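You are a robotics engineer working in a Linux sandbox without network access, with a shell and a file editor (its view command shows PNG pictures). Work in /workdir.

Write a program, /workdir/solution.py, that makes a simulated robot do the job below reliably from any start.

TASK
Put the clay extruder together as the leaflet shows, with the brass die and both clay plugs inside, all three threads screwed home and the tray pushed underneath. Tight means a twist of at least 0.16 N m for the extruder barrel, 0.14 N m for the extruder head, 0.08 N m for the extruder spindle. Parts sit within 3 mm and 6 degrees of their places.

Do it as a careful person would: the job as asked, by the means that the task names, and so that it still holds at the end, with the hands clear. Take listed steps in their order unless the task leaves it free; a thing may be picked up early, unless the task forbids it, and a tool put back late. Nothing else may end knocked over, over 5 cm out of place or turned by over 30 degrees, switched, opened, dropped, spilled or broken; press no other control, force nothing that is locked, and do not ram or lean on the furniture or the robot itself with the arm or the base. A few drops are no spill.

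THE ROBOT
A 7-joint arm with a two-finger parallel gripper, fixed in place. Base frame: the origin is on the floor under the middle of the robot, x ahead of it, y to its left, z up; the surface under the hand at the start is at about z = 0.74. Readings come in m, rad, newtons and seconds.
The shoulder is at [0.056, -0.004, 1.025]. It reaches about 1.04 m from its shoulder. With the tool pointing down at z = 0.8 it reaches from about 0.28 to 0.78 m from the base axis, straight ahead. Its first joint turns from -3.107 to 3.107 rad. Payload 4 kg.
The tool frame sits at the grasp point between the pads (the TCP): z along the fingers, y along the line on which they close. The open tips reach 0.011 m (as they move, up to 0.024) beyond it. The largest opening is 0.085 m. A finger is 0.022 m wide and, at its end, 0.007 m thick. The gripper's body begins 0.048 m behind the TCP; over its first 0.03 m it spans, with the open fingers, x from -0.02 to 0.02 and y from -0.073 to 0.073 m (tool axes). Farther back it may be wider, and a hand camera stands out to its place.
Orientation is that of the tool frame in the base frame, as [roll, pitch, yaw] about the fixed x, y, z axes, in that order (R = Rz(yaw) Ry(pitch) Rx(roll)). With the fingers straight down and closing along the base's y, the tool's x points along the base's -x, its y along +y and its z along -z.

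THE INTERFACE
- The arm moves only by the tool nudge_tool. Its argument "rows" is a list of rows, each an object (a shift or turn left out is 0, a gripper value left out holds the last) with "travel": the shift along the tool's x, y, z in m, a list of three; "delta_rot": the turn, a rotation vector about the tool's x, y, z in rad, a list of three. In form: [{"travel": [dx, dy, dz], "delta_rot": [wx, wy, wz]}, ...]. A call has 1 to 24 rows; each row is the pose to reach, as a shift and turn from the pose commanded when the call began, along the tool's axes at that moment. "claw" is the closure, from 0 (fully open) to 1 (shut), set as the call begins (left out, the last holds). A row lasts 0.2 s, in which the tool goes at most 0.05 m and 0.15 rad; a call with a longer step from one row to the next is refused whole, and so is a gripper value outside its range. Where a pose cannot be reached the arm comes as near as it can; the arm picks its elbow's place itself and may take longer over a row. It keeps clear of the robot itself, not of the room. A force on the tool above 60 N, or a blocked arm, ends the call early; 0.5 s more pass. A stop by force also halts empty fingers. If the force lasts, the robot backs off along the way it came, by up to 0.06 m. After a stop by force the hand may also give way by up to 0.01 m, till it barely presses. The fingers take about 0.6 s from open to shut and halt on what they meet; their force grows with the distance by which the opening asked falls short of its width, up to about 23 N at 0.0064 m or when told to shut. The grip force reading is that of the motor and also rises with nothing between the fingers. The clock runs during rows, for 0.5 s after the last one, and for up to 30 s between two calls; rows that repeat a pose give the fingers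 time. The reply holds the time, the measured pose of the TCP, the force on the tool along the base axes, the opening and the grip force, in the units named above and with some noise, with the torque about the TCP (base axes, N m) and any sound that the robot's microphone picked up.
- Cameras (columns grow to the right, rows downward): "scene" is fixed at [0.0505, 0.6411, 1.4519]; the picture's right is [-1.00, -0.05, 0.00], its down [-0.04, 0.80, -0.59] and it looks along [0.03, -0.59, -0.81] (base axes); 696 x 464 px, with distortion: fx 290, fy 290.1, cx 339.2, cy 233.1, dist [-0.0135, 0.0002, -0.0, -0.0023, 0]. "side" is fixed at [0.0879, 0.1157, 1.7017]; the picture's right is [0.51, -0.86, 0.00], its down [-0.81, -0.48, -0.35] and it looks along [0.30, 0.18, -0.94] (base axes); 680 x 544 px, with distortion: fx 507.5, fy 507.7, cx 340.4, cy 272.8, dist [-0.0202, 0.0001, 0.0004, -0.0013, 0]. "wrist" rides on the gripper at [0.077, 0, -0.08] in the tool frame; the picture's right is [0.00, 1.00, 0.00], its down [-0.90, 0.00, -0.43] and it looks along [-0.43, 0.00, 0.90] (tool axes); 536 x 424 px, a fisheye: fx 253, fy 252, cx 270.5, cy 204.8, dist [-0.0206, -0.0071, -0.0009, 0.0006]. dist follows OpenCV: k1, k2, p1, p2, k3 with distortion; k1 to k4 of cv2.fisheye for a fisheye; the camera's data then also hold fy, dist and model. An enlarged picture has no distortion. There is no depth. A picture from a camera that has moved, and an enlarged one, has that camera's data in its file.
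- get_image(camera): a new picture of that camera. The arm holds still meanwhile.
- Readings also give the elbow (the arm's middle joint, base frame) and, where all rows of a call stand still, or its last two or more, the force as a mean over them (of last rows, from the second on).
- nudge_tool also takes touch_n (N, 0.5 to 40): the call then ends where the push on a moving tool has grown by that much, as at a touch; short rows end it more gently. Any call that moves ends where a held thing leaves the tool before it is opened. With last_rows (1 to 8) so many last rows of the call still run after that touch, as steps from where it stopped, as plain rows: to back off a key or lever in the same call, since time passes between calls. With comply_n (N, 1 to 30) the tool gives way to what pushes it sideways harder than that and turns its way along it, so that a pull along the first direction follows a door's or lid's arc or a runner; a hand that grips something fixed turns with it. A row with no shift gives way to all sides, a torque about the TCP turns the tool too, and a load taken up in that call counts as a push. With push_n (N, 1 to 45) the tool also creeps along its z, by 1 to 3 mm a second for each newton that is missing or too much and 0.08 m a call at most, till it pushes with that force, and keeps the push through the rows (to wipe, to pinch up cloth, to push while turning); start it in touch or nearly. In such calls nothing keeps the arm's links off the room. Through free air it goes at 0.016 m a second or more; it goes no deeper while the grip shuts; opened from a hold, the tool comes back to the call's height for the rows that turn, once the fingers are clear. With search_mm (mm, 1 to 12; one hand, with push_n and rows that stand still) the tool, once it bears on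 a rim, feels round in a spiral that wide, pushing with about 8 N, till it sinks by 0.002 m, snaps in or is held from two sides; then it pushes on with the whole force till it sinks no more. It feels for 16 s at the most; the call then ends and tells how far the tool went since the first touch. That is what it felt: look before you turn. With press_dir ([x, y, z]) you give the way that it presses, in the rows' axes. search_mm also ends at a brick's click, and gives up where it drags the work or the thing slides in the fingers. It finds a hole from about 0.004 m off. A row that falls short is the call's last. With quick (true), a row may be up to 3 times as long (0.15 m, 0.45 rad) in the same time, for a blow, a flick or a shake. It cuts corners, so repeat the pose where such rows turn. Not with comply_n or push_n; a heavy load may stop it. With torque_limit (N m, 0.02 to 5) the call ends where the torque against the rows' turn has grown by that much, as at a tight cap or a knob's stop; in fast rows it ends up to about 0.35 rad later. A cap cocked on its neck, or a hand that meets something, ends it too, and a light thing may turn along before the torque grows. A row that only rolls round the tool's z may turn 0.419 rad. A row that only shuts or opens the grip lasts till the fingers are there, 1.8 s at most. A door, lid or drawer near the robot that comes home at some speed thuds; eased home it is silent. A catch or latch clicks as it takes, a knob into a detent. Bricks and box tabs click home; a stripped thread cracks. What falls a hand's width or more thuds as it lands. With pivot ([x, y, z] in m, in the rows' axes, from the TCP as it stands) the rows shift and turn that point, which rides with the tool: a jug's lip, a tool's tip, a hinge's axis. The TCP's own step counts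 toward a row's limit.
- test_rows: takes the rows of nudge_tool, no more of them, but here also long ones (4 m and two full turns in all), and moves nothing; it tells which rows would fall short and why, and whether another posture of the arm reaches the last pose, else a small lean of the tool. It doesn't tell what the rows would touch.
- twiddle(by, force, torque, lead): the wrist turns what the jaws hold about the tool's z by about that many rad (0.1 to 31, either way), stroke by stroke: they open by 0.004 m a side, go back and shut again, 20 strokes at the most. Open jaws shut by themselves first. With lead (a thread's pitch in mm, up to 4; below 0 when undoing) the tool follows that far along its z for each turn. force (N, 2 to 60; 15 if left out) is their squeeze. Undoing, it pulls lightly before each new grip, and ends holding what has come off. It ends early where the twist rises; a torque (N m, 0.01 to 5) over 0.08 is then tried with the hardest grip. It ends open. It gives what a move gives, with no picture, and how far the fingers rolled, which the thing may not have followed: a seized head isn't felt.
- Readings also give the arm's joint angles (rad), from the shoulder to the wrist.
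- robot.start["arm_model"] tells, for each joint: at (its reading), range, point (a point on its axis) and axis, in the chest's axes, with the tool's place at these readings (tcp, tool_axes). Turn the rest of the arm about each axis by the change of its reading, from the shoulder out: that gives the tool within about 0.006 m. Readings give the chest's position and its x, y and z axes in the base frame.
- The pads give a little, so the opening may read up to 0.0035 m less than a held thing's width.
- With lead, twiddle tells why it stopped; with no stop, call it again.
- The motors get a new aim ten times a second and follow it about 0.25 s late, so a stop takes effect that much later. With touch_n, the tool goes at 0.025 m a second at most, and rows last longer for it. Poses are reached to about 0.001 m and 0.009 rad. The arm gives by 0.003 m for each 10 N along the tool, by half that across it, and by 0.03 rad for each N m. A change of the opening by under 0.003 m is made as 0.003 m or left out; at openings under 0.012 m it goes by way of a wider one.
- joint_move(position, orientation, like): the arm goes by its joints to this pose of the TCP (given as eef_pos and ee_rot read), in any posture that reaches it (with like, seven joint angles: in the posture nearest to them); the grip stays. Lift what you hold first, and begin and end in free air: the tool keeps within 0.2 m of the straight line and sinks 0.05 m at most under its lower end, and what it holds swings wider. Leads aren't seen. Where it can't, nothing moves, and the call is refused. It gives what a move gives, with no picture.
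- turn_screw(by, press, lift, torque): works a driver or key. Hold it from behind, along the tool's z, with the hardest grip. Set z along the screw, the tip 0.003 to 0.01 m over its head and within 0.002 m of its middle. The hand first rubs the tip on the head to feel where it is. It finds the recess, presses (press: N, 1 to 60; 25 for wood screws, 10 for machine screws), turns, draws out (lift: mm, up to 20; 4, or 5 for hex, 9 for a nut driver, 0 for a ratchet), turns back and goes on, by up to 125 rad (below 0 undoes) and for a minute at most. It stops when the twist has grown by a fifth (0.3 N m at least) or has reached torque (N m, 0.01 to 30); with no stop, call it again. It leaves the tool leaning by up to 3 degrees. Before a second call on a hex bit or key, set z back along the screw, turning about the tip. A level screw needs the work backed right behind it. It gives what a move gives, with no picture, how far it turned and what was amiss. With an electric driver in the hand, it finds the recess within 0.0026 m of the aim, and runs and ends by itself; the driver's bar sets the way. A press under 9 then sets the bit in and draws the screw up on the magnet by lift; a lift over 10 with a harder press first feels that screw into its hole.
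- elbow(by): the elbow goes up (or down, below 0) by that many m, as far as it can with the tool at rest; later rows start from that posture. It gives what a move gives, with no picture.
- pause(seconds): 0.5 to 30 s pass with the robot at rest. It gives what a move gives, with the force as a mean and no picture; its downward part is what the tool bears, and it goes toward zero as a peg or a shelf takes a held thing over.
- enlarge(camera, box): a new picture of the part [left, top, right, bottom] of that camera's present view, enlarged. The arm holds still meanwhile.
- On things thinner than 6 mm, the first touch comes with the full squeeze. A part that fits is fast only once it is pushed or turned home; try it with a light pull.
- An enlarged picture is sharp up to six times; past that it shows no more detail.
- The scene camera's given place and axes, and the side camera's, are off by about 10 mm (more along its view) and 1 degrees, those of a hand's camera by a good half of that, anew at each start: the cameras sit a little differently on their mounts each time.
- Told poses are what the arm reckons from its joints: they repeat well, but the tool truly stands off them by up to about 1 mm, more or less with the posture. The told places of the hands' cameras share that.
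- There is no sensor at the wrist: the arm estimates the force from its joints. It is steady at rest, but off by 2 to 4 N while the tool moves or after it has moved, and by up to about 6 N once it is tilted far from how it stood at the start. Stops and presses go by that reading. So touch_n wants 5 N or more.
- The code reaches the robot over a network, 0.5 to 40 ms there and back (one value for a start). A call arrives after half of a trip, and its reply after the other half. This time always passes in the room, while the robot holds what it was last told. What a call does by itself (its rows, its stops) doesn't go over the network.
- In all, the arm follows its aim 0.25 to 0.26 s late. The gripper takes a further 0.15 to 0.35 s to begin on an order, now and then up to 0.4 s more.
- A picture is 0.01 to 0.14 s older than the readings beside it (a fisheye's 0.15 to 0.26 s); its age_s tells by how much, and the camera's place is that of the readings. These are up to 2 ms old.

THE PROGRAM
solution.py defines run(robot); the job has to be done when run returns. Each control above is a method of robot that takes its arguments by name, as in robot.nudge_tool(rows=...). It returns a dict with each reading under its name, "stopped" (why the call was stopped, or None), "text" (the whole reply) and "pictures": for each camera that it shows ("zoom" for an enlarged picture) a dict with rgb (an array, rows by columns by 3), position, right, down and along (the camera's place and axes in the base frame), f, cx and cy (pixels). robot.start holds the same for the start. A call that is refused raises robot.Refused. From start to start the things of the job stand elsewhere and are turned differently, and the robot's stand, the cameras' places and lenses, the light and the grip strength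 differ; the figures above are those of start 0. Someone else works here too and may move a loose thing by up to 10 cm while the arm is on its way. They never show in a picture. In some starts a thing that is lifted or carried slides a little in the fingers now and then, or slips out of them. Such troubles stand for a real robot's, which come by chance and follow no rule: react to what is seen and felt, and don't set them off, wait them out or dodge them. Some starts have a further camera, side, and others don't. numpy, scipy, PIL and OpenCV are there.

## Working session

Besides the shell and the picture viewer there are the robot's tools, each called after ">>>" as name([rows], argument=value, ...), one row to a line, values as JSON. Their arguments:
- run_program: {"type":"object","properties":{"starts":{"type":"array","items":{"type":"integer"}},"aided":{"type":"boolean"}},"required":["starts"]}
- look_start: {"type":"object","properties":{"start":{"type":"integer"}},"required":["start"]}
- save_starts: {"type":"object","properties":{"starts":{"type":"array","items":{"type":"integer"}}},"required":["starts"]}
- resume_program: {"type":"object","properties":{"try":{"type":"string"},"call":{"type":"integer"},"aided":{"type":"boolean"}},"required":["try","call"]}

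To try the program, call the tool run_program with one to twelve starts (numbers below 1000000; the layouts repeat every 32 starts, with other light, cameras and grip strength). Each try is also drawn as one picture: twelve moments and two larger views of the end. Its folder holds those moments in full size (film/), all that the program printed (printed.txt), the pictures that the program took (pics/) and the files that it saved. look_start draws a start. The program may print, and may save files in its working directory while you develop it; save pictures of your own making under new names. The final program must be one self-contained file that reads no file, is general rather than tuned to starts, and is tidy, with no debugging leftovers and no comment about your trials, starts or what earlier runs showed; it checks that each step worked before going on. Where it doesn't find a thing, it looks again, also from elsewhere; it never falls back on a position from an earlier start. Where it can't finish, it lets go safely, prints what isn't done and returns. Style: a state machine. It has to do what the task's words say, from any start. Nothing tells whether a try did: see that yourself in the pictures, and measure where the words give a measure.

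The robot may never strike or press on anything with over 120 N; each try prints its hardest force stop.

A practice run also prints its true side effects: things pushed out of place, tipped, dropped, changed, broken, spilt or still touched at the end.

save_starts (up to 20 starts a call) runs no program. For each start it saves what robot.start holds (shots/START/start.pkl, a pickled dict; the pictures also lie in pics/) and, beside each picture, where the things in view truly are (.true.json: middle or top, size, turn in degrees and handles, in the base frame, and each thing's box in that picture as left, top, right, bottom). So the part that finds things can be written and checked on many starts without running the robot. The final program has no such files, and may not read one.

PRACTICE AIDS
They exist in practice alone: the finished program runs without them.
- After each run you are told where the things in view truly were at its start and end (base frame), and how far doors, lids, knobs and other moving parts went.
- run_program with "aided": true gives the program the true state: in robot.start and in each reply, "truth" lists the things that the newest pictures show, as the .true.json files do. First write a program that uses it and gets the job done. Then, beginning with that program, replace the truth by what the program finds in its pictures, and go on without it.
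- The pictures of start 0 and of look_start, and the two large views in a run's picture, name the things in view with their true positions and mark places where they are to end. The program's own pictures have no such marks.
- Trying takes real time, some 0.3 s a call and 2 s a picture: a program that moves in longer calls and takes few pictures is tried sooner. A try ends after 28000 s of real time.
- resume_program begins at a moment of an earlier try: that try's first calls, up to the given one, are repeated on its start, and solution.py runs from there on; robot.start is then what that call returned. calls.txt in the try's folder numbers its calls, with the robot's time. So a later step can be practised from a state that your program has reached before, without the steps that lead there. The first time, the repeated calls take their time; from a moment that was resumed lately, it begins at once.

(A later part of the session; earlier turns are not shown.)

```bash
cd /workdir && ls && wc -l src/*.py dev/*.py && cat build.sh && cat src/10_head.py src/20_arm.py
```

```text
__pycache__
build.sh
cols.py
data.py
dev
lay.py
lay2.py
lg.sh
lib.py
m1.py
m2.py
m3.py
m4.py
m5.py
m6.py
measure.py
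mont.py
pics
runs
shots
solution.py
src
start0
v
  105 src/10_head.py
  124 src/20_arm.py
  147 src/25_shapes.py
  125 src/30_cam.py
   85 src/35_fit.py
  136 src/40_scene.py
   71 src/45_look.py
  103 src/50_plan.py
   66 src/60_work.py
   29 dev/aid.py
   66 dev/base.py
   21 dev/e1.py
   21 dev/e2.py
   26 dev/e3.py
   22 dev/e4.py
   63 dev/e5.py
   46 dev/e6.py
   56 dev/e7.py
   19 dev/e8.py
   47 dev/proxy.py
 1378 total
#!/bin/bash
# build.sh [experiment [checkpoint.pkl]]: without argument the final program
cd /workdir
if [ -z "$1" ]; then cat src/*.py | grep -v '^ *log(' > solution.py
else cat src/*.py | sed 's/^def run(robot):/def real_run(robot):/' > solution.py; cat dev/proxy.py dev/aid.py dev/$1.py >> solution.py
  if [ -n "$2" ]; then python3 -c "import sys,base64,zlib;print('CK=',base64.b64encode(zlib.compress(open('$2','rb').read())))" >> solution.py; else echo 'CK=None' >> solution.py; fi
fi
cat src/*.py > lib.py; echo 'log = lambda *a: None' >> lib.py
python3 -m py_compile solution.py
"""Assembles the clay extruder: die, barrel, two plugs, piston, head, spindle, tray."""
from dataclasses import dataclass, field, replace

import cv2
import numpy as np
from scipy import ndimage
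from scipy.optimize import least_squares
from scipy.spatial.transform import Rotation

MM = 1e-3
DEG = np.pi / 180
UP = np.array([0.0, 0.0, 1.0])
TABLE_Z = 0.74


class Setback(Exception):
    """A step did not work; the state machine decides what to do about it."""


# ---------------------------------------------------------------- geometry

def unit(v):
    v = np.asarray(v, float)
    return v / (np.linalg.norm(v, axis=-1, keepdims=True) + 1e-12)


def heading(angle):
    return np.array([np.cos(angle), np.sin(angle), 0.0])


def bearing(v):
    return np.arctan2(v[1], v[0])


def wrap(angle):
    return (angle + np.pi) % (2 * np.pi) - np.pi


def angle_between(a, b):
    return np.arccos(np.clip(unit(a) @ unit(b), -1, 1))


def turn(rotvec):
    return cv2.Rodrigues(np.asarray(rotvec, float))[0]


def rotvec(matrix):
    return Rotation.from_matrix(matrix).as_rotvec()


def swing(a, b):
    """The shortest rotation that takes direction a to direction b."""
    return turn(unit(np.cross(a, b)) * angle_between(a, b))


@dataclass(frozen=True, eq=False)
class Pose:
    p: np.ndarray
    R: np.ndarray = field(default_factory=lambda: np.eye(3))

    @staticmethod
    def of(p, z, x):
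        """The pose at p with the given z axis and its x axis nearest to x."""
        z = unit(z)
        x = unit(x - z * (x @ z))
        return Pose(np.asarray(p, float), np.column_stack([x, np.cross(z, x), z]))

    x = property(lambda self: self.R[:, 0])
    y = property(lambda self: self.R[:, 1])
    z = property(lambda self: self.R[:, 2])

    def __matmul__(self, other):
        return Pose(self.p + self.R @ other.p, self.R @ other.R)

    def inverse(self):
        return Pose(-self.R.T @ self.p, self.R.T)

    def outer(self, points):
        return np.asarray(points) @ self.R.T + self.p

    def inner(self, points):
        return (np.asarray(points) - self.p) @ self.R

    def shifted(self, shift):
        return Pose(self.p + shift, self.R)

    def at_height(self, z):
        return Pose(np.array([self.p[0], self.p[1], z]), self.R)

    def toward(self, other, share):
        return Pose(self.p + share * (other.p - self.p),
                    self.R @ turn(share * rotvec(self.R.T @ other.R)))


def spun(angle):
    return Pose(np.zeros(3), turn(UP * angle))


def pitched(angle):
    """A turn about the tool's y; a positive one lifts the camera's side."""
    return Pose(np.zeros(3), turn([0, angle, 0]))


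def backed(tool, distance):
    return tool.shifted(-distance * tool.z)


# ---------------------------------------------------------------- the arm

class Kinematics:
    """Reach and joint limits of the arm with its elbow up."""

    def __init__(self, start):
        model = start["arm_model"]
        chest = Pose(np.array(start["chest position"]), np.array(start["chest axes"]).T)
        axes = np.array(model["tool_axes"]) @ chest.R.T
        self.low, self.high = np.array(model["range"]).T
        self.points = chest.outer(model["point"])
        self.axes = unit(np.array(model["axis"]) @ chest.R.T)
        self.tool = Pose.of(chest.outer(model["tcp"]), axes[2], axes[0])
        self.tool, self.points, self.axes = self.chain(-np.array(model["at"]))
        self.base = self.points[0] * [1, 1, 0]
        self.signs = np.sign(self.axes.sum(1))

    def chain(self, joints):
        """The tool's pose, and a point and the axis of each joint."""
        link, points, axes = Pose(np.zeros(3)), [], []
        for point, axis, angle in zip(self.points, self.axes, joints):
            points.append(link.outer(point))
            axes.append(link.R @ axis)
            R = turn(axis * angle)
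            link = link @ Pose(point - R @ point, R)
        return link @ self.tool, np.array(points), np.array(axes)

    def solve(self, pose):
        """Joint angles for the pose, or None where it is out of reach."""
        shoulder, elbow, wrist = self.points[[1, 3, 5], 2]
        upper, fore = elbow - shoulder, wrist - elbow
        centre = pose.p - (self.tool.p[2] - wrist) * pose.z - self.base - shoulder * UP
        swivel, out = bearing(centre), np.hypot(*centre[:2])
        cosine = (out ** 2 + centre[2] ** 2 - upper ** 2 - fore ** 2) / (2 * upper * fore)
        if abs(cosine) > 1:
            return None
        bend = np.arccos(cosine)
        lift = np.arctan2(out, centre[2]) - np.arctan2(fore * np.sin(bend), upper + fore * cosine)
        rest = (turn(UP * swivel) @ turn([0, lift + bend, 0])).T @ pose.R @ self.tool.R.T
        return self.signs * [swivel, lift, 0, bend, bearing(rest[:, 2]),
                             np.arccos(np.clip(rest[2, 2], -1, 1)), np.arctan2(rest[2, 1], -rest[2, 0])]

    def slack(self, joints):
        """How far the joints are from their ends and from a straight elbow or wrist."""
        if joints is None:
            return -1.0
        return min((joints - self.low).min(), (self.high - joints).min(),
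                   joints[3] - 0.1, joints[5] - 0.15)


class Arm:
    """Moves the tool and keeps the latest readings."""
    OPENING = 0.0853

    def __init__(self, robot):
        self.robot = robot
        self.kinematics = Kinematics(robot.start)
        self.read(robot.start)
        self.aim = self.pose

    def read(self, reply):
        self.pose = Pose(np.array(reply["eef_pos"]),
                         Rotation.from_euler("xyz", reply["ee_rot"]).as_matrix())
        self.joints = np.array(reply["joint angles"])
        self.force = np.array(reply["ft_force"])
        self.width = reply["width"]
        self.squeeze = reply["gripper_force"]
        self.stopped = reply["stopped"]
        self.text = reply["text"]

    def call(self, control, **arguments):
        self.read(getattr(self.robot, control)(**arguments))
        self.aim = self.pose

    def follow(self, poses, **options):
        """Runs through the poses, one a row. Returns why it was stopped, or None."""
        for first in range(0, len(poses), 24):
            batch = poses[first:first + 24]
            steps = [self.aim.inverse() @ pose for pose in batch]
            rows = [{"travel": s.p.tolist(), "delta_rot": rotvec(s.R).tolist()} for s in steps]
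            self.call("nudge_tool", rows=rows, **options)
            if self.stopped:
                break
            self.aim = batch[-1]
        return self.stopped

    @staticmethod
    def line(start, goal, step=0.035, twist=0.12):
        rows = int(max(np.linalg.norm(goal.p - start.p) / step,
                       np.linalg.norm(rotvec(start.R.T @ goal.R)) / twist)) + 1
        return [start.toward(goal, (k + 1) / rows) for k in range(rows)]

    def move(self, goal, step=0.035, **options):
        return self.follow(self.line(self.aim, goal, step) + [goal], **options)

    def settle(self, goal):
        """Moves to the goal and works the joints' dead band out of the pose."""
        self.move(goal, step=0.015)
        for _ in range(3):
            miss = goal.p - self.pose.p
            if self.stopped or np.linalg.norm(miss * [1, 1, 0.5]) < 0.5 * MM:
                break
            self.follow([self.aim.shifted(0.8 * miss)] * 2)

    def sweep(self, waypoints, step=0.04, twist=0.13):
        """Runs through the waypoints at an even speed."""
        cost = [max(np.linalg.norm(b.p - a.p) / step, np.linalg.norm(rotvec(a.R.T @ b.R)) / twist)
                for a, b in zip(waypoints, waypoints[1:])]
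        marks = np.r_[0, np.cumsum(np.array(cost) + 1e-6)]
        poses = []
        for mark in np.linspace(0, marks[-1], int(marks[-1]) + 2)[1:-1]:
            k = np.searchsorted(marks, mark) - 1
            poses.append(waypoints[k].toward(waypoints[k + 1], (mark - marks[k]) / cost[k]))
        return self.follow(poses + [waypoints[-1]] * 2)

    def elbow_up(self):
        if abs(self.joints[2]) > 0.4:
            self.call("elbow", by=0.3)

    def set_opening(self, width):
        claw = float(np.clip(1 - width / self.OPENING, 0, 1))
        self.follow([self.aim] * 2, claw=claw)
```

```bash
cd /workdir && cat src/25_shapes.py src/30_cam.py src/35_fit.py
```

```text
# ---------------------------------------------------------------- shapes (sizes in mm)

class Region:
    """The inside of a polygon, less a thin skin."""

    def __init__(self, polygon):
        self.cell = max(0.1 * MM, np.ptp(polygon) / 1600)
        self.corner = polygon.min(0) - 10 * self.cell
        cells = np.round((polygon - self.corner) / self.cell).astype(np.int32)
        mask = cv2.fillPoly(np.zeros(cells.max(0)[::-1] + 10, np.uint8), [cells], 1)
        self.mask = cv2.erode(mask, np.ones((5, 5), np.uint8)) > 0

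    def holds(self, u, v):
        column = np.clip((u - self.corner[0]) / self.cell + 0.5, 0, self.mask.shape[1] - 1)
        row = np.clip((v - self.corner[1]) / self.cell + 0.5, 0, self.mask.shape[0] - 1)
        return self.mask[row.astype(int), column.astype(int)]


def strokes(corners, spacing=1.5 * MM):
    """Points and directions along a line through the corners."""
    corners = np.asarray(corners, float)
    legs = np.diff(corners, axis=0)
    marks = np.r_[0, np.cumsum(np.linalg.norm(legs, axis=1))]
    count = max(2, round(marks[-1] / spacing))
    at = (np.arange(count) + 0.5) / count * marks[-1]
    leg = np.searchsorted(marks, at) - 1
    return np.hstack([corners[leg] + unit(legs)[leg] * (at - marks[leg])[:, None], unit(legs)[leg]])


class Lathe:
    """A solid of revolution from its (radius, height) profile."""

    def __init__(self, profile):
        self.profile = np.array(profile, float) * MM
        self.region = Region(np.vstack([self.profile, self.profile[::-1] * [-1, 1]])
                             if self.profile[0, 0] == 0 else self.profile)
        rings = []
        for radius, z in profile:
            count = int(np.clip(8 * np.ceil(radius / 2), 0, 96))
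            c, s = (f(np.arange(count) * 2 * np.pi / max(count, 1)) for f in (np.cos, np.sin))
            rings.append(np.column_stack([radius * MM * c, radius * MM * s, 0 * c + z * MM,
                                          -s, c, 0 * c]))
        self.edges = np.vstack(rings)

    def holds(self, points):
        return self.region.holds(np.hypot(points[..., 0], points[..., 1]), points[..., 2])

    def outline(self, eye):
        lines = [self.edges]
        for (r0, z0), (r1, z1) in zip(self.profile, self.profile[1:]):
            if z1 - z0 > 3.5 * MM and np.hypot(*eye[:2]) > 1.2 * r0 and abs(r1 - r0) < 1 * MM:
                for side in (-1, 1):
                    out = heading(bearing(eye) + side * np.arccos(r0 / np.hypot(*eye[:2])))
                    lines.append(strokes([r0 * out + z0 * UP, r1 * out + z1 * UP], 1 * MM))
        return np.vstack(lines)


class Prism:
    """An upright solid on a polygon; with a hollow, only its wall."""

    def __init__(self, polygon, low, high, hollow=None):
        polygon = np.array(polygon, float) * MM
        self.low, self.high = low * MM, high * MM
        self.region = Region(polygon)
        self.hollow = None if hollow is None else Region(np.array(hollow) * MM)
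        loops = [(polygon, self.low), (polygon, self.high)]
        if hollow is not None:
            loops.append((np.array(hollow) * MM, self.high))
        lines = [strokes([[*corner, z] for corner in [*loop, loop[0]]], 2 * MM) for loop, z in loops]
        if len(polygon) == 4:
            lines += [strokes([[*c, self.low], [*c, self.high]], 2 * MM) for c in polygon]
        self.edges = np.vstack(lines)

    def holds(self, points):
        x, y, z = np.moveaxis(points, -1, 0)
        inside = (z > self.low + 0.2 * MM) & (z < self.high - 0.2 * MM) & self.region.holds(x, y)
        return inside if self.hollow is None else inside & ~self.hollow.holds(x, y)

    def outline(self, eye):
        return self.edges


def rectangle(x0, x1, y0, y1):
    return [(x0, y0), (x1, y0), (x1, y1), (x0, y1)]


def rounded(half_x, half_y, radius):
    return [(sx * (half_x - radius) + radius * np.cos(a), sy * (half_y - radius) + radius * np.sin(a))
            for k, (sx, sy) in enumerate([(1, 1), (-1, 1), (-1, -1), (1, -1)])
            for a in (k + np.linspace(0, 1, 5)) * np.pi / 2]


def lobed(radius, depth):
    return [(radius + depth * np.cos(6 * a)) * heading(a)[:2] for a in np.arange(96) * np.pi / 48]


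class Shape:
    """A thing made of solids; its foot is at z = 0."""
    STRIDE = np.r_[0.5:3:0.5, 3:12:1.0, 12:130:2.5] * MM

    def __init__(self, *solids):
        self.solids = solids
        self.points = np.vstack([solid.edges[:, :3] for solid in solids])
        self.middle = (self.points.min(0) + self.points.max(0)) / 2
        self.size = 2 * np.linalg.norm(self.points - self.middle, axis=1).max()
        self.height = self.points[:, 2].max()
        self.low, self.high = self.points.min(0), self.points.max(0)
        steps = [np.linspace(a + 0.4 * MM, b - 0.4 * MM, int((b - a) / (4.5 * MM)) + 2)
                 for a, b in zip(self.low, self.high)]
        cells = np.stack(np.meshgrid(*steps, indexing="ij"), -1)
        solid = np.any([part.holds(cells) for part in solids], 0)
        self.skin = np.vstack([self.points[::2], cells[solid & ~ndimage.binary_erosion(solid)]])

    def outline(self, eye):
        return np.vstack([solid.outline(eye) for solid in self.solids])

    def hides(self, points, eye):
        stride = self.STRIDE[self.STRIDE < self.size]
        rays = points[:, None] + unit(eye - points)[:, None] * stride[:, None]
        return np.any([solid.holds(rays).any(1) for solid in self.solids], 0)


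NECK_TOP = 64 * MM
PLATE_TOP = 10 * MM
BOARD_TOP = 12 * MM
STAND = Shape(
    Prism(rectangle(-75, 75, -65, 65), 0, 10),
    Prism(rectangle(-41, -31, -34, 40), 10, 42),
    Prism(rectangle(31, 41, -34, 40), 10, 42),
    Prism(rectangle(-31, 31, 32, 40), 10, 42),
    Prism(rectangle(-41, 41, -34, 40), 42, 52),
    Lathe([(22, 52), (22, 63), (21, 64), (16, 64), (15, 63), (15, 52)]))
DIE = Shape(Lathe([(3, 0), (14.5, 0), (14.5, 4.2), (20.5, 4.2), (20.5, 13), (19.5, 14), (3, 14)]))
BARREL = Shape(Lathe([(24, 0), (27.2, 0.4), (27.2, 23.7), (22, 24), (22, 76), (22, 87), (21.1, 88),
                      (19.4, 88), (18.3, 86.8), (18.3, 20), (22.6, 20), (22.6, 1.4)]))
PLUG = Shape(Lathe([(0, 0), (15.5, 0), (17, 1.6), (17, 21.4), (15.5, 23), (0, 23)]))
PISTON = Shape(Lathe([(0, 0), (16.5, 0), (17.55, 1.1), (17.55, 4), (17.55, 6), (17.55, 9.1),
                      (16.7, 10), (8, 10), (8, 23), (7, 24), (0, 24)]))
HEAD = Shape(Lathe([(22.6, 0), (27.2, 0), (27.2, 16), (12.4, 16), (12.4, 26), (7.3, 26),
                    (6.2, 25), (6.2, 12), (22.6, 12)]))
SPINDLE = Shape(Lathe([(0, 0), (5, 0), (6, 1), (6, 55), (0, 55)]),
                Prism(lobed(21.1, 1.75), 55, 65), Prism(lobed(19.4, 1.75), 65, 67))
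TRAY = Shape(Prism(rounded(28, 55, 5.5), 0, 20, hollow=rounded(25.4, 52.4, 3)))
HOLDER = Shape(Lathe([(0, 0), (29, 0), (29, 30), (0, 30)]))
BOARD = Shape(Prism(rectangle(-135, 135, -160, 160), 0, 12))


# ---------------------------------------------------------------- the hand's camera

def picture_pose(picture):
    return Pose.of(picture["position"], np.array(picture["along"]), np.array(picture["right"]))


def project(lens, points):
    """Pixels of points that are given in the camera's frame."""
    x, y, z = np.moveaxis(np.asarray(points), -1, 0)
    if lens.get("model") == "fisheye":
        radius = np.hypot(x, y) + 1e-12
        theta = np.arctan2(radius, z)
        scale = theta * np.polyval([*lens["dist"][::-1], 1], theta ** 2) / radius
    else:
        scale = 1 / np.maximum(z, 1e-6)
    return np.stack([lens["cx"] + lens["f"] * scale * x,
                     lens["cy"] + lens.get("fy", lens["f"]) * scale * y], -1)


class Camera:
    """The wrist camera. Its mount is the camera's pose in the tool's frame."""

    def __init__(self, arm):
        self.arm = arm
        self.lens = arm.robot.get_image(camera="wrist")["pictures"]["wrist"]
        self.told_mount = arm.pose.inverse() @ picture_pose(self.lens)
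        self.mount = self.told_mount

    def wide(self):
        return View(self, self.arm.robot.get_image(camera="wrist")["pictures"]["wrist"])

    def close_up(self, point, size):
        """An enlarged picture of a region of that size round the point."""
        seen = (self.arm.pose @ self.mount).inner(point)
        height, width = self.lens["rgb"].shape[:2]
        half = np.clip(size / 2 * self.lens["f"] / np.linalg.norm(seen), 40, height / 2 - 1)
        u, v = np.clip(project(self.lens, seen), half, [width - half, height - half])
        box = [int(u - half), int(v - half), int(u + half), int(v + half)]
        return View(self, self.arm.robot.enlarge(camera="wrist", box=box)["pictures"]["zoom"])


class View:
    """A picture with the pose of the tool that took it."""

    def __init__(self, camera, picture):
        self.camera = camera
        self.lens = picture
        self.rgb = picture["rgb"]
        self.told = picture_pose(picture)
        self.tool = camera.arm.pose
        self.opening = camera.arm.width
        self.smooth = cv2.GaussianBlur(self.rgb.astype(np.float32), (0, 0), 0.8)

    @property
    def eye(self):
        """The camera's pose, corrected by what is known of its mount."""
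        return self.told @ self.camera.told_mount.inverse() @ self.camera.mount

    def pixels(self, points):
        return project(self.lens, self.eye.inner(points))

    def shows(self, points, margin=3):
        """Which points are in the picture and not behind the hand."""
        u, v = self.pixels(points).T
        height, width = self.rgb.shape[:2]
        seen = (u > margin) & (u < width - margin) & (v > margin) & (v < height - margin)
        seen &= self.eye.inner(points)[:, 2] > 0.01
        start = self.tool.inner(points)
        ray = self.camera.mount.p - start + 1e-9
        for low, high in hand_outline(self.opening):
            a, b = (low - start) / ray, (high - start) / ray
            enter, leave = np.minimum(a, b).max(1), np.maximum(a, b).min(1)
            seen &= ~((enter < leave) & (leave > 0) & (enter < 1))
        return seen

    def edges(self, shape, pose, beside=(), most=1200):
        """The shape's visible edge points (its own frame), their pixels and normals."""
        eye = self.eye.p
        lines = shape.outline(pose.inner(eye))
        lines = lines[::len(lines) // most + 1]
        lines = lines[self.shows(pose.outer(lines[:, :3]))]
        for other, place in [(shape, pose), *beside]:
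            lines = lines[~other.hides(place.inner(pose.outer(lines[:, :3])), place.inner(eye))]
        pixels = self.pixels(pose.outer(lines[:, :3]))
        along = unit(self.pixels(pose.outer(lines[:, :3] + 0.1 * MM * lines[:, 3:])) - pixels)
        return lines[:, :3], pixels, along[:, ::-1] * [1, -1]

    def sample(self, pixels, image=None):
        maps = np.asarray(pixels, np.float32)
        return cv2.remap(self.smooth if image is None else image, maps[..., 0], maps[..., 1],
                         cv2.INTER_LINEAR, borderMode=cv2.BORDER_REPLICATE)

    def nearest_edges(self, pixels, normals, reach):
        """For each pixel: how far along its normal the likeliest edge lies, and its weight."""
        steps = np.arange(-np.ceil(reach) - 2, np.ceil(reach) + 2.1, 0.5)
        line = pixels[:, None] + normals[:, None] * steps[:, None]
        along = 2 * normals[:, None, ::-1] * [1, -1]
        left, middle, right = (self.sample(line + k * along) for k in (-1, 0, 1))
        mean = (left + middle + right) / 3
        slope = np.linalg.norm(mean[:, 2:] - mean[:, :-2], axis=2)
        askew = np.linalg.norm(right - left, axis=2)[:, 2:-2] / 4
        before, here, after = slope[:, :-2], slope[:, 1:-1], slope[:, 2:]
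        offset = steps[2:-2] + 0.25 * (before - after) / np.minimum(before - 2 * here + after, -1e-6)
        weight = here ** 2 / (here ** 2 + 3.5 ** 2) * np.clip(1.3 - 2 * askew / (here + 1e-6), 0, 1)
        weight *= (here >= before) & (here > after)
        merit = weight * here ** 0.25 * np.exp(-np.minimum((offset / reach) ** 2, 50))
        pick = np.arange(len(pixels)), merit.argmax(1)
        return np.clip(offset[pick], -3 * reach, 3 * reach), weight[pick]


def fingertip(opening):
    """How far the fingertips reach beyond the TCP."""
    return np.sqrt((57.1 * MM) ** 2 - (opening / 2 - 4.9 * MM) ** 2) - 32.5 * MM


def hand_outline(opening):
    """Boxes (low and high corner, tool frame) round what the camera sees of the hand."""
    y, tip = opening / 2, fingertip(opening)
    halves = [([-0.0125, y - 0.001, tip - 0.04], [0.0125, y + 0.011, tip + 0.001]),
              ([-0.015, y + 0.004, tip - 0.055], [0.015, y + 0.022, tip - 0.018]),
              ([-0.021, 0.0, -0.09], [0.021, 0.075, tip - 0.042])]
    return [(np.array(low) * [1, side, 1], np.array(high) * [1, side, 1])
            for low, high in halves for side in (1, -1)]


# ---------------------------------------------------------------- fitting shapes to edges

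@dataclass
class Fit:
    pose: Pose
    support: float      # the share of the shape's visible edges that the picture shows
    merit: float


def spread(shift, tilt, frame=np.eye(3)):
    """Stiffness of a prior that lets a pose go by these shifts (mm) and turns (degrees)."""
    both = np.kron(np.eye(2), frame)
    return both @ np.diag(1 / np.r_[np.array(shift) * MM, np.array(tilt) * DEG] ** 2) @ both.T


def grid(reach, first=(1, 0, 0), second=(0, 1, 0)):
    """Shifts in a plane, up to the reach."""
    steps = np.linspace(-reach, reach, 2 * min(round(reach / (0.8 * MM)), 20) + 1)
    u, v = (a.reshape(-1, 1) for a in np.meshgrid(steps, steps))
    return (u * first + v * second)[(u * u + v * v).ravel() <= 1.05 * reach ** 2]


def nudged(pose, change, centre):
    R = turn(change[3:])
    return Pose(centre + R @ (pose.p - centre) + change[:3], R @ pose.R)


def edge_field(view, blur):
    """Per pixel, the doubled direction of the edge there, fading where there is none."""
    gx, gy = (cv2.Sobel(view.smooth, cv2.CV_32F, *d, scale=1 / 8) for d in ((1, 0), (0, 1)))
    xx, xy, yy = (cv2.GaussianBlur((a * b).sum(2), (0, 0), 1.0)
                  for a, b in ((gx, gx), (gx, gy), (gy, gy)))
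    return cv2.GaussianBlur(np.dstack([xx - yy, 2 * xy]) / (xx + yy + 16)[..., None], (0, 0), blur)


def search(shape, view, guesses, shifts, beside=()):
    """The guesses, each moved by the shift that suits it best, the likeliest first."""
    centre = guesses[0].outer(shape.middle)
    scale = view.lens["f"] / np.linalg.norm(centre - view.eye.p)
    lines = edge_field(view, max(0.7, 0.4 * scale * np.linalg.norm(shifts[0] - shifts[1 % len(shifts)])))
    ranked = []
    for guess in guesses:
        _, pixels, normals = view.edges(shape, guess, beside, 300)
        if len(pixels) < 12:
            continue
        (nx, ny), centre = normals.T, guess.outer(shape.middle)
        moves = view.pixels(centre + shifts) - view.pixels(centre)
        found = view.sample(pixels[None] + moves[:, None], lines)
        score = (found[..., 0] * (nx * nx - ny * ny) + found[..., 1] * 2 * nx * ny).mean(1)
        ranked.append((score.max(), guess.shifted(shifts[score.argmax()])))
    return [pose for _, pose in sorted(ranked, key=lambda entry: -entry[0])]


def refine(shape, view, pose, prior, beside=(), anchor=None, reaches=(1.6, 1.1, 0.8, 0.55, 0.4, 0.3)):
    """Draws the shape's edges onto the picture's; the prior holds the pose to the anchor."""
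    anchor = anchor or pose
    scale = view.lens["f"] / np.linalg.norm(pose.outer(shape.middle) - view.eye.p)
    for reach in np.maximum(np.array(reaches) * MM * scale, 1.2):
        points, pixels, normals = view.edges(shape, pose, beside)
        if len(points) < 20:
            return Fit(pose, 0.0, 0.0)
        centre = pose.outer(shape.middle)
        J = np.column_stack([
            ((view.pixels(nudged(pose, 1e-5 * d, centre).outer(points)) - pixels) * normals).sum(1)
            for d in np.eye(6)]) / 1e-5
        offset, weight = view.nearest_edges(pixels, normals, reach)
        drift = np.r_[centre - anchor.outer(shape.middle), rotvec(pose.R @ anchor.R.T)]
        change = np.zeros(6)
        for _ in range(3):
            trust = 0.15 * weight * np.clip(1 - ((offset - J @ change) / (1.6 * reach)) ** 2, 0, 1) ** 2
            change = np.linalg.solve(J.T @ (J * trust[:, None]) + prior,
                                     J.T @ (trust * offset) - prior @ drift)
        pose = nudged(pose, change, centre)
    hits = weight * np.exp(-((offset - J @ change) / reach) ** 2)
    drift += change
    return Fit(pose, hits.mean(), hits.mean() - 0.004 * min(drift @ prior @ drift, 50))


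def fit_shape(shape, view, guesses, shifts, prior, beside=(), tries=4):
    fits = [refine(shape, view, pose, prior, beside)
            for pose in search(shape, view, guesses, shifts, beside)[:tries]]
    best = max(fits, key=lambda fit: fit.merit, default=Fit(guesses[0], 0.0, 0.0))
    return best
```

```bash
cd /workdir && cat src/40_scene.py src/45_look.py
```

```text
# ---------------------------------------------------------------- what is on the table

@dataclass(frozen=True)
class Pinch:
    """A way to hold a round part, in mm and degrees."""
    width: float
    height: float       # of the point on the part's axis that lies between the pads
    inset: float        # how far the fingertips pass that point
    leans: tuple        # of the tool from the part's axis; 0 is from the top
    offset: float = 0   # of the pads, away from the table, so that their corners clear it


@dataclass(frozen=True)
class Kind:
    name: str
    shape: Shape
    colours: tuple = ()
    spot: float = 0             # mm: the radius of its patch of colour
    rests: tuple = (0,)         # tilts in which it may be found
    period: float = 0           # the turn about its axis after which it looks the same; 0 if round
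    pinches: tuple = ()
    set_downs: tuple = ()       # tilts at which it may be let go on the table, the best first


def either_way(*leans):
    return tuple(side * lean for lean in leans for side in (1, -1))


SLIGHT = (0, *either_way(8, 16), 26)
ANY_WAY = (0, 12, 24, 36, 90, 147, 163, 180)
KINDS = {kind.name: kind for kind in [
    Kind("stand", STAND, ("teal",), 60),
    Kind("holder", HOLDER),
    Kind("tray", TRAY, ("yellow",), 30, (0, 180), 180),
    Kind("barrel", BARREL, ("grey",), 24, (0, 84, 95, 106, 180), 0,
         (Pinch(44, 74, 12, SLIGHT), Pinch(44, 48, 13, either_way(45, 60, 75, 90)),
          Pinch(44, 42, 13, either_way(110, 135))), (0, 95)),
    Kind("head", HEAD, ("red",), 24, ANY_WAY, 0,
         (Pinch(54.4, 11.5, 6, SLIGHT), Pinch(54.4, 13, 6, either_way(45, 60), 3),
          Pinch(24.8, 23, 5, SLIGHT), Pinch(54.4, 7, 8, either_way(90, 110, 135, 160))), (0, 25, 50, 90)),
    Kind("die", DIE, ("yellow",), 18, ANY_WAY, 0,
         (Pinch(41, 12.5, 5.5, SLIGHT), Pinch(41, 12, 4, either_way(45, 60), 4),
          Pinch(41, 9, 10, either_way(90)), Pinch(41, 4.5, 3.5, either_way(135), 5)), (0, 25, 50, 90)),
    Kind("other die", DIE, ("red", "blue"), 18, (0, 12, 24, 36)),
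    Kind("spindle", SPINDLE, ("black",), 18, (0, 74, 180), 60,
         (Pinch(41, 61, 9, SLIGHT), Pinch(41, 61, 8, either_way(35, 50, 75)),
          Pinch(12, 25, 8, either_way(105, 120, 135, 150))), (74,)),
    Kind("piston", PISTON, ("green",), 15, (0, 12, 24, 36, 90, 107, 124, 180), 0,
         (Pinch(16, 20, 7, SLIGHT), Pinch(16, 21, 4, either_way(45), 3),
          Pinch(35, 5, 8, either_way(90, 110, 135, 160))), (0, 25, 50, 90)),
    Kind("plug", PLUG, ("grey",), 15, (0, 15, 30, 60, 75, 90), 0,
         (Pinch(34, 19, 6, SLIGHT), Pinch(34, 15, 7, either_way(45, 60, 90))), (0, 30, 90))]}


@dataclass(eq=False)
class Thing:
    kind: Kind
    pose: Pose

    shape = property(lambda self: self.kind.shape)
    name = property(lambda self: self.kind.name)
    centre = property(lambda self: self.pose.outer(self.shape.middle))


class Scene:
    def __init__(self):
        self.things = []
        self.boards = []
        self.clutter = np.zeros((0, 3))
        self.table = None           # the outline of the table's top

    def all(self, name):
        return [thing for thing in self.things if thing.name == name]

    def floor(self, points, margin=0.0):
        """The height of the table, the board or the stand's plate under each point."""
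        height = np.full(np.shape(points)[:-1], TABLE_Z)
        for pose, shape, top in [*((board, BOARD, BOARD_TOP) for board in self.boards),
                                 *((stand.pose, STAND, PLATE_TOP) for stand in self.all("stand"))]:
            over = (np.abs(pose.inner(points)[..., :2]) < shape.high[:2] + margin).all(-1)
            height = np.where(over, TABLE_Z + top, height)
        return height

    def resting(self, shape, pose):
        """The pose, raised or lowered until the shape touches the table or a board."""
        points = pose.outer(shape.skin)
        return pose.shifted(UP * (self.floor(points) - points[:, 2]).max())

    def room(self, *without):
        clouds = [thing.pose.outer(thing.shape.skin) for thing in self.things if thing not in without]
        return Room(self, np.vstack(clouds + [self.clutter]))


def hand_boxes(opening):
    """Low and high corners (tool frame) of boxes round the fingers, hand, camera and wrist."""
    y, tip, span = opening / 2 / MM, fingertip(opening) / MM, 62 + 130 * opening
    finger = np.array([[-11, y, tip - 8, 11, y + 7.5, tip], [-11, y, tip - 40, 11, y + 15, tip - 7],
                       [-16, y, tip - 56, 16, y + 33, tip - 38]])
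    body = [[-20, -span, -100, 20, span, -25], [-42, -42, -360, 42, 42, -95],
            [-53, -20, -120, 0, 20, -80], [0, -15, -125, 98, 15, -78], [0, -46, -172, 78, 46, -128]]
    boxes = np.vstack([finger, finger[:, [0, 4, 2, 3, 1, 5]] * [1, -1, 1, 1, -1, 1], body]) * MM
    return boxes[:, :3], boxes[:, 3:]


class Room:
    """Tells how near the hand and its load come to everything else."""
    FAR = 0.03
    SHARES = np.array(np.meshgrid(*[[0, 0.5, 1]] * 3)).reshape(3, -1).T

    def __init__(self, scene, points):
        self.scene = scene
        self.points = points

    def distance(self, frame, low, high):
        local = frame.inner(self.points)
        local = local[((local > low.min(0) - self.FAR) & (local < high.max(0) + self.FAR)).all(1)]
        outside = np.maximum(np.maximum(low[:, None] - local, local - high[:, None]), 0)
        return np.sqrt((outside ** 2).sum(2).min(initial=self.FAR ** 2))

    def headroom(self, frame, low, high):
        """How high each box is over the table and the boards."""
        points = frame.outer(low[:, None] + self.SHARES * (high - low)[:, None])
        return (points[..., 2] - self.scene.floor(points, 4 * MM)).min(1)

    def gap(self, tool, opening):
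        """The hand's clearance; the fingers may come nearer to the table than the rest."""
        low, high = hand_boxes(opening)
        headroom = self.headroom(tool, low, high)
        least = min(4 * (headroom[:6].min() - 1 * MM), headroom[6:].min() - 5 * MM)
        return least if least <= 0 else min(least, self.distance(tool, low, high))

    def load_gap(self, shape, pose):
        low, high = shape.low[None], shape.high[None]
        return min(self.headroom(pose, low, high)[0], self.distance(pose, low, high))


# ---------------------------------------------------------------- finding a thing's pose

def resting_guesses(scene, kind, eye, spot):
    """The poses in which a thing can lie with its patch of colour in line with eye and spot."""
    patch = UP * 61 * MM if kind.shape is SPINDLE else kind.shape.middle
    guesses = []
    for tilt in kind.rests:
        if tilt % 180:
            ways = range(0, 360, 6 if kind.shape.size > 0.07 else 24 if tilt < 30 else 15)
        else:
            ways = range(0, kind.period, 5) or [0]
        for way in ways:
            pose = spun(way * DEG) @ pitched(tilt * DEG) @ spun(30 * DEG)
            height = spot[2]
            for _ in range(2):
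                point = eye + (spot - eye) * (height - eye[2]) / (spot[2] - eye[2])
                pose = scene.resting(kind.shape, Pose(point - pose.R @ patch, pose.R))
                height = pose.outer(patch)[2]
            guesses.append(pose)
    return guesses


def find_pose(scene, kind, view, spot, reach, beside=()):
    """The best fit of a thing that lies somehow near the spot."""
    guesses = search(kind.shape, view, resting_guesses(scene, kind, view.eye.p, spot), grid(reach), beside)
    level = [pose for pose in guesses if abs(pose.z[2]) > 0.999][:2]
    fits = []
    for pose in level + [pose for pose in guesses[:5] if pose not in level]:
        flat = pose in level
        prior = spread([5, 5, 1.5], [1, 1, 5]) if flat else spread([5, 5, 2.5], [6, 6, 6])
        fit = refine(kind.shape, view, scene.resting(kind.shape, pose), prior, beside)
        fits.append(replace(fit, merit=fit.merit + 0.05 * flat))
    return max(fits, key=lambda fit: fit.merit, default=Fit(Pose(spot), 0.0, 0.0))


def calibrate(camera, views, spot):
    """Finds the camera's true mount, and the stand's pose, from several views of the stand."""
    points = STAND.points[::25]

    def unknowns(x):
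        return nudged(camera.told_mount, x[:6], camera.told_mount.p), Pose(np.r_[x[6:8], TABLE_Z]) @ spun(x[8])

    def misfit(x):
        mount, pose = unknowns(x)
        errors = [unit((tool @ mount).inner(pose.outer(points))) - seen for tool, seen in sights]
        return np.r_[np.ravel(errors) / 0.01, x[:3] / (8 * MM), x[3:6] / (0.7 * DEG)]

    def sight(view, stand, turns, depths, reach):
        guesses = [(stand @ spun(angle * DEG)).shifted(depth * MM * unit(stand.p - view.eye.p))
                   for angle in turns for depth in depths]
        return fit_shape(STAND, view, guesses, grid(reach), spread([6, 6, 8], [1, 1, 2]))

    camera.mount = camera.told_mount
    rough = max((sight(view, Pose(np.r_[spot[:2], TABLE_Z]), range(0, 180, 4), (-14, 0, 14), 0.04)
                 for view in views[:2]), key=lambda fit: fit.merit).pose
    x = np.r_[np.zeros(6), rough.p[:2], bearing(rough.x)]
    for turns, depths, reach in (((0, -2, 2), range(-24, 25, 6), 0.03), ((0,), (0,), 6 * MM), ((0,), (0,), 3 * MM)):
        ways = [[sight(view, unknowns(x)[1] @ spun(flip), turns, depths, reach) for view in views]
                for flip in (0, np.pi)]
        flip = np.argmax([sum(fit.merit for fit in fits) for fits in ways])
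        log('calibrate', np.round([[fit.support for fit in fits] for fits in ways], 2).tolist())
        x[8] += flip * np.pi
        sights = [(view.told @ camera.told_mount.inverse(), unit(view.eye.inner(fit.pose.outer(points))))
                  for view, fit in zip(views, ways[flip]) if fit.support > 0.45]
        if len(sights) < 3:
            raise Setback("the stand is not seen well enough to measure it")
        x = least_squares(misfit, x, loss="soft_l1", x_scale=0.01).x
        camera.mount = unknowns(x)[0]
    return unknowns(x)[1]
```

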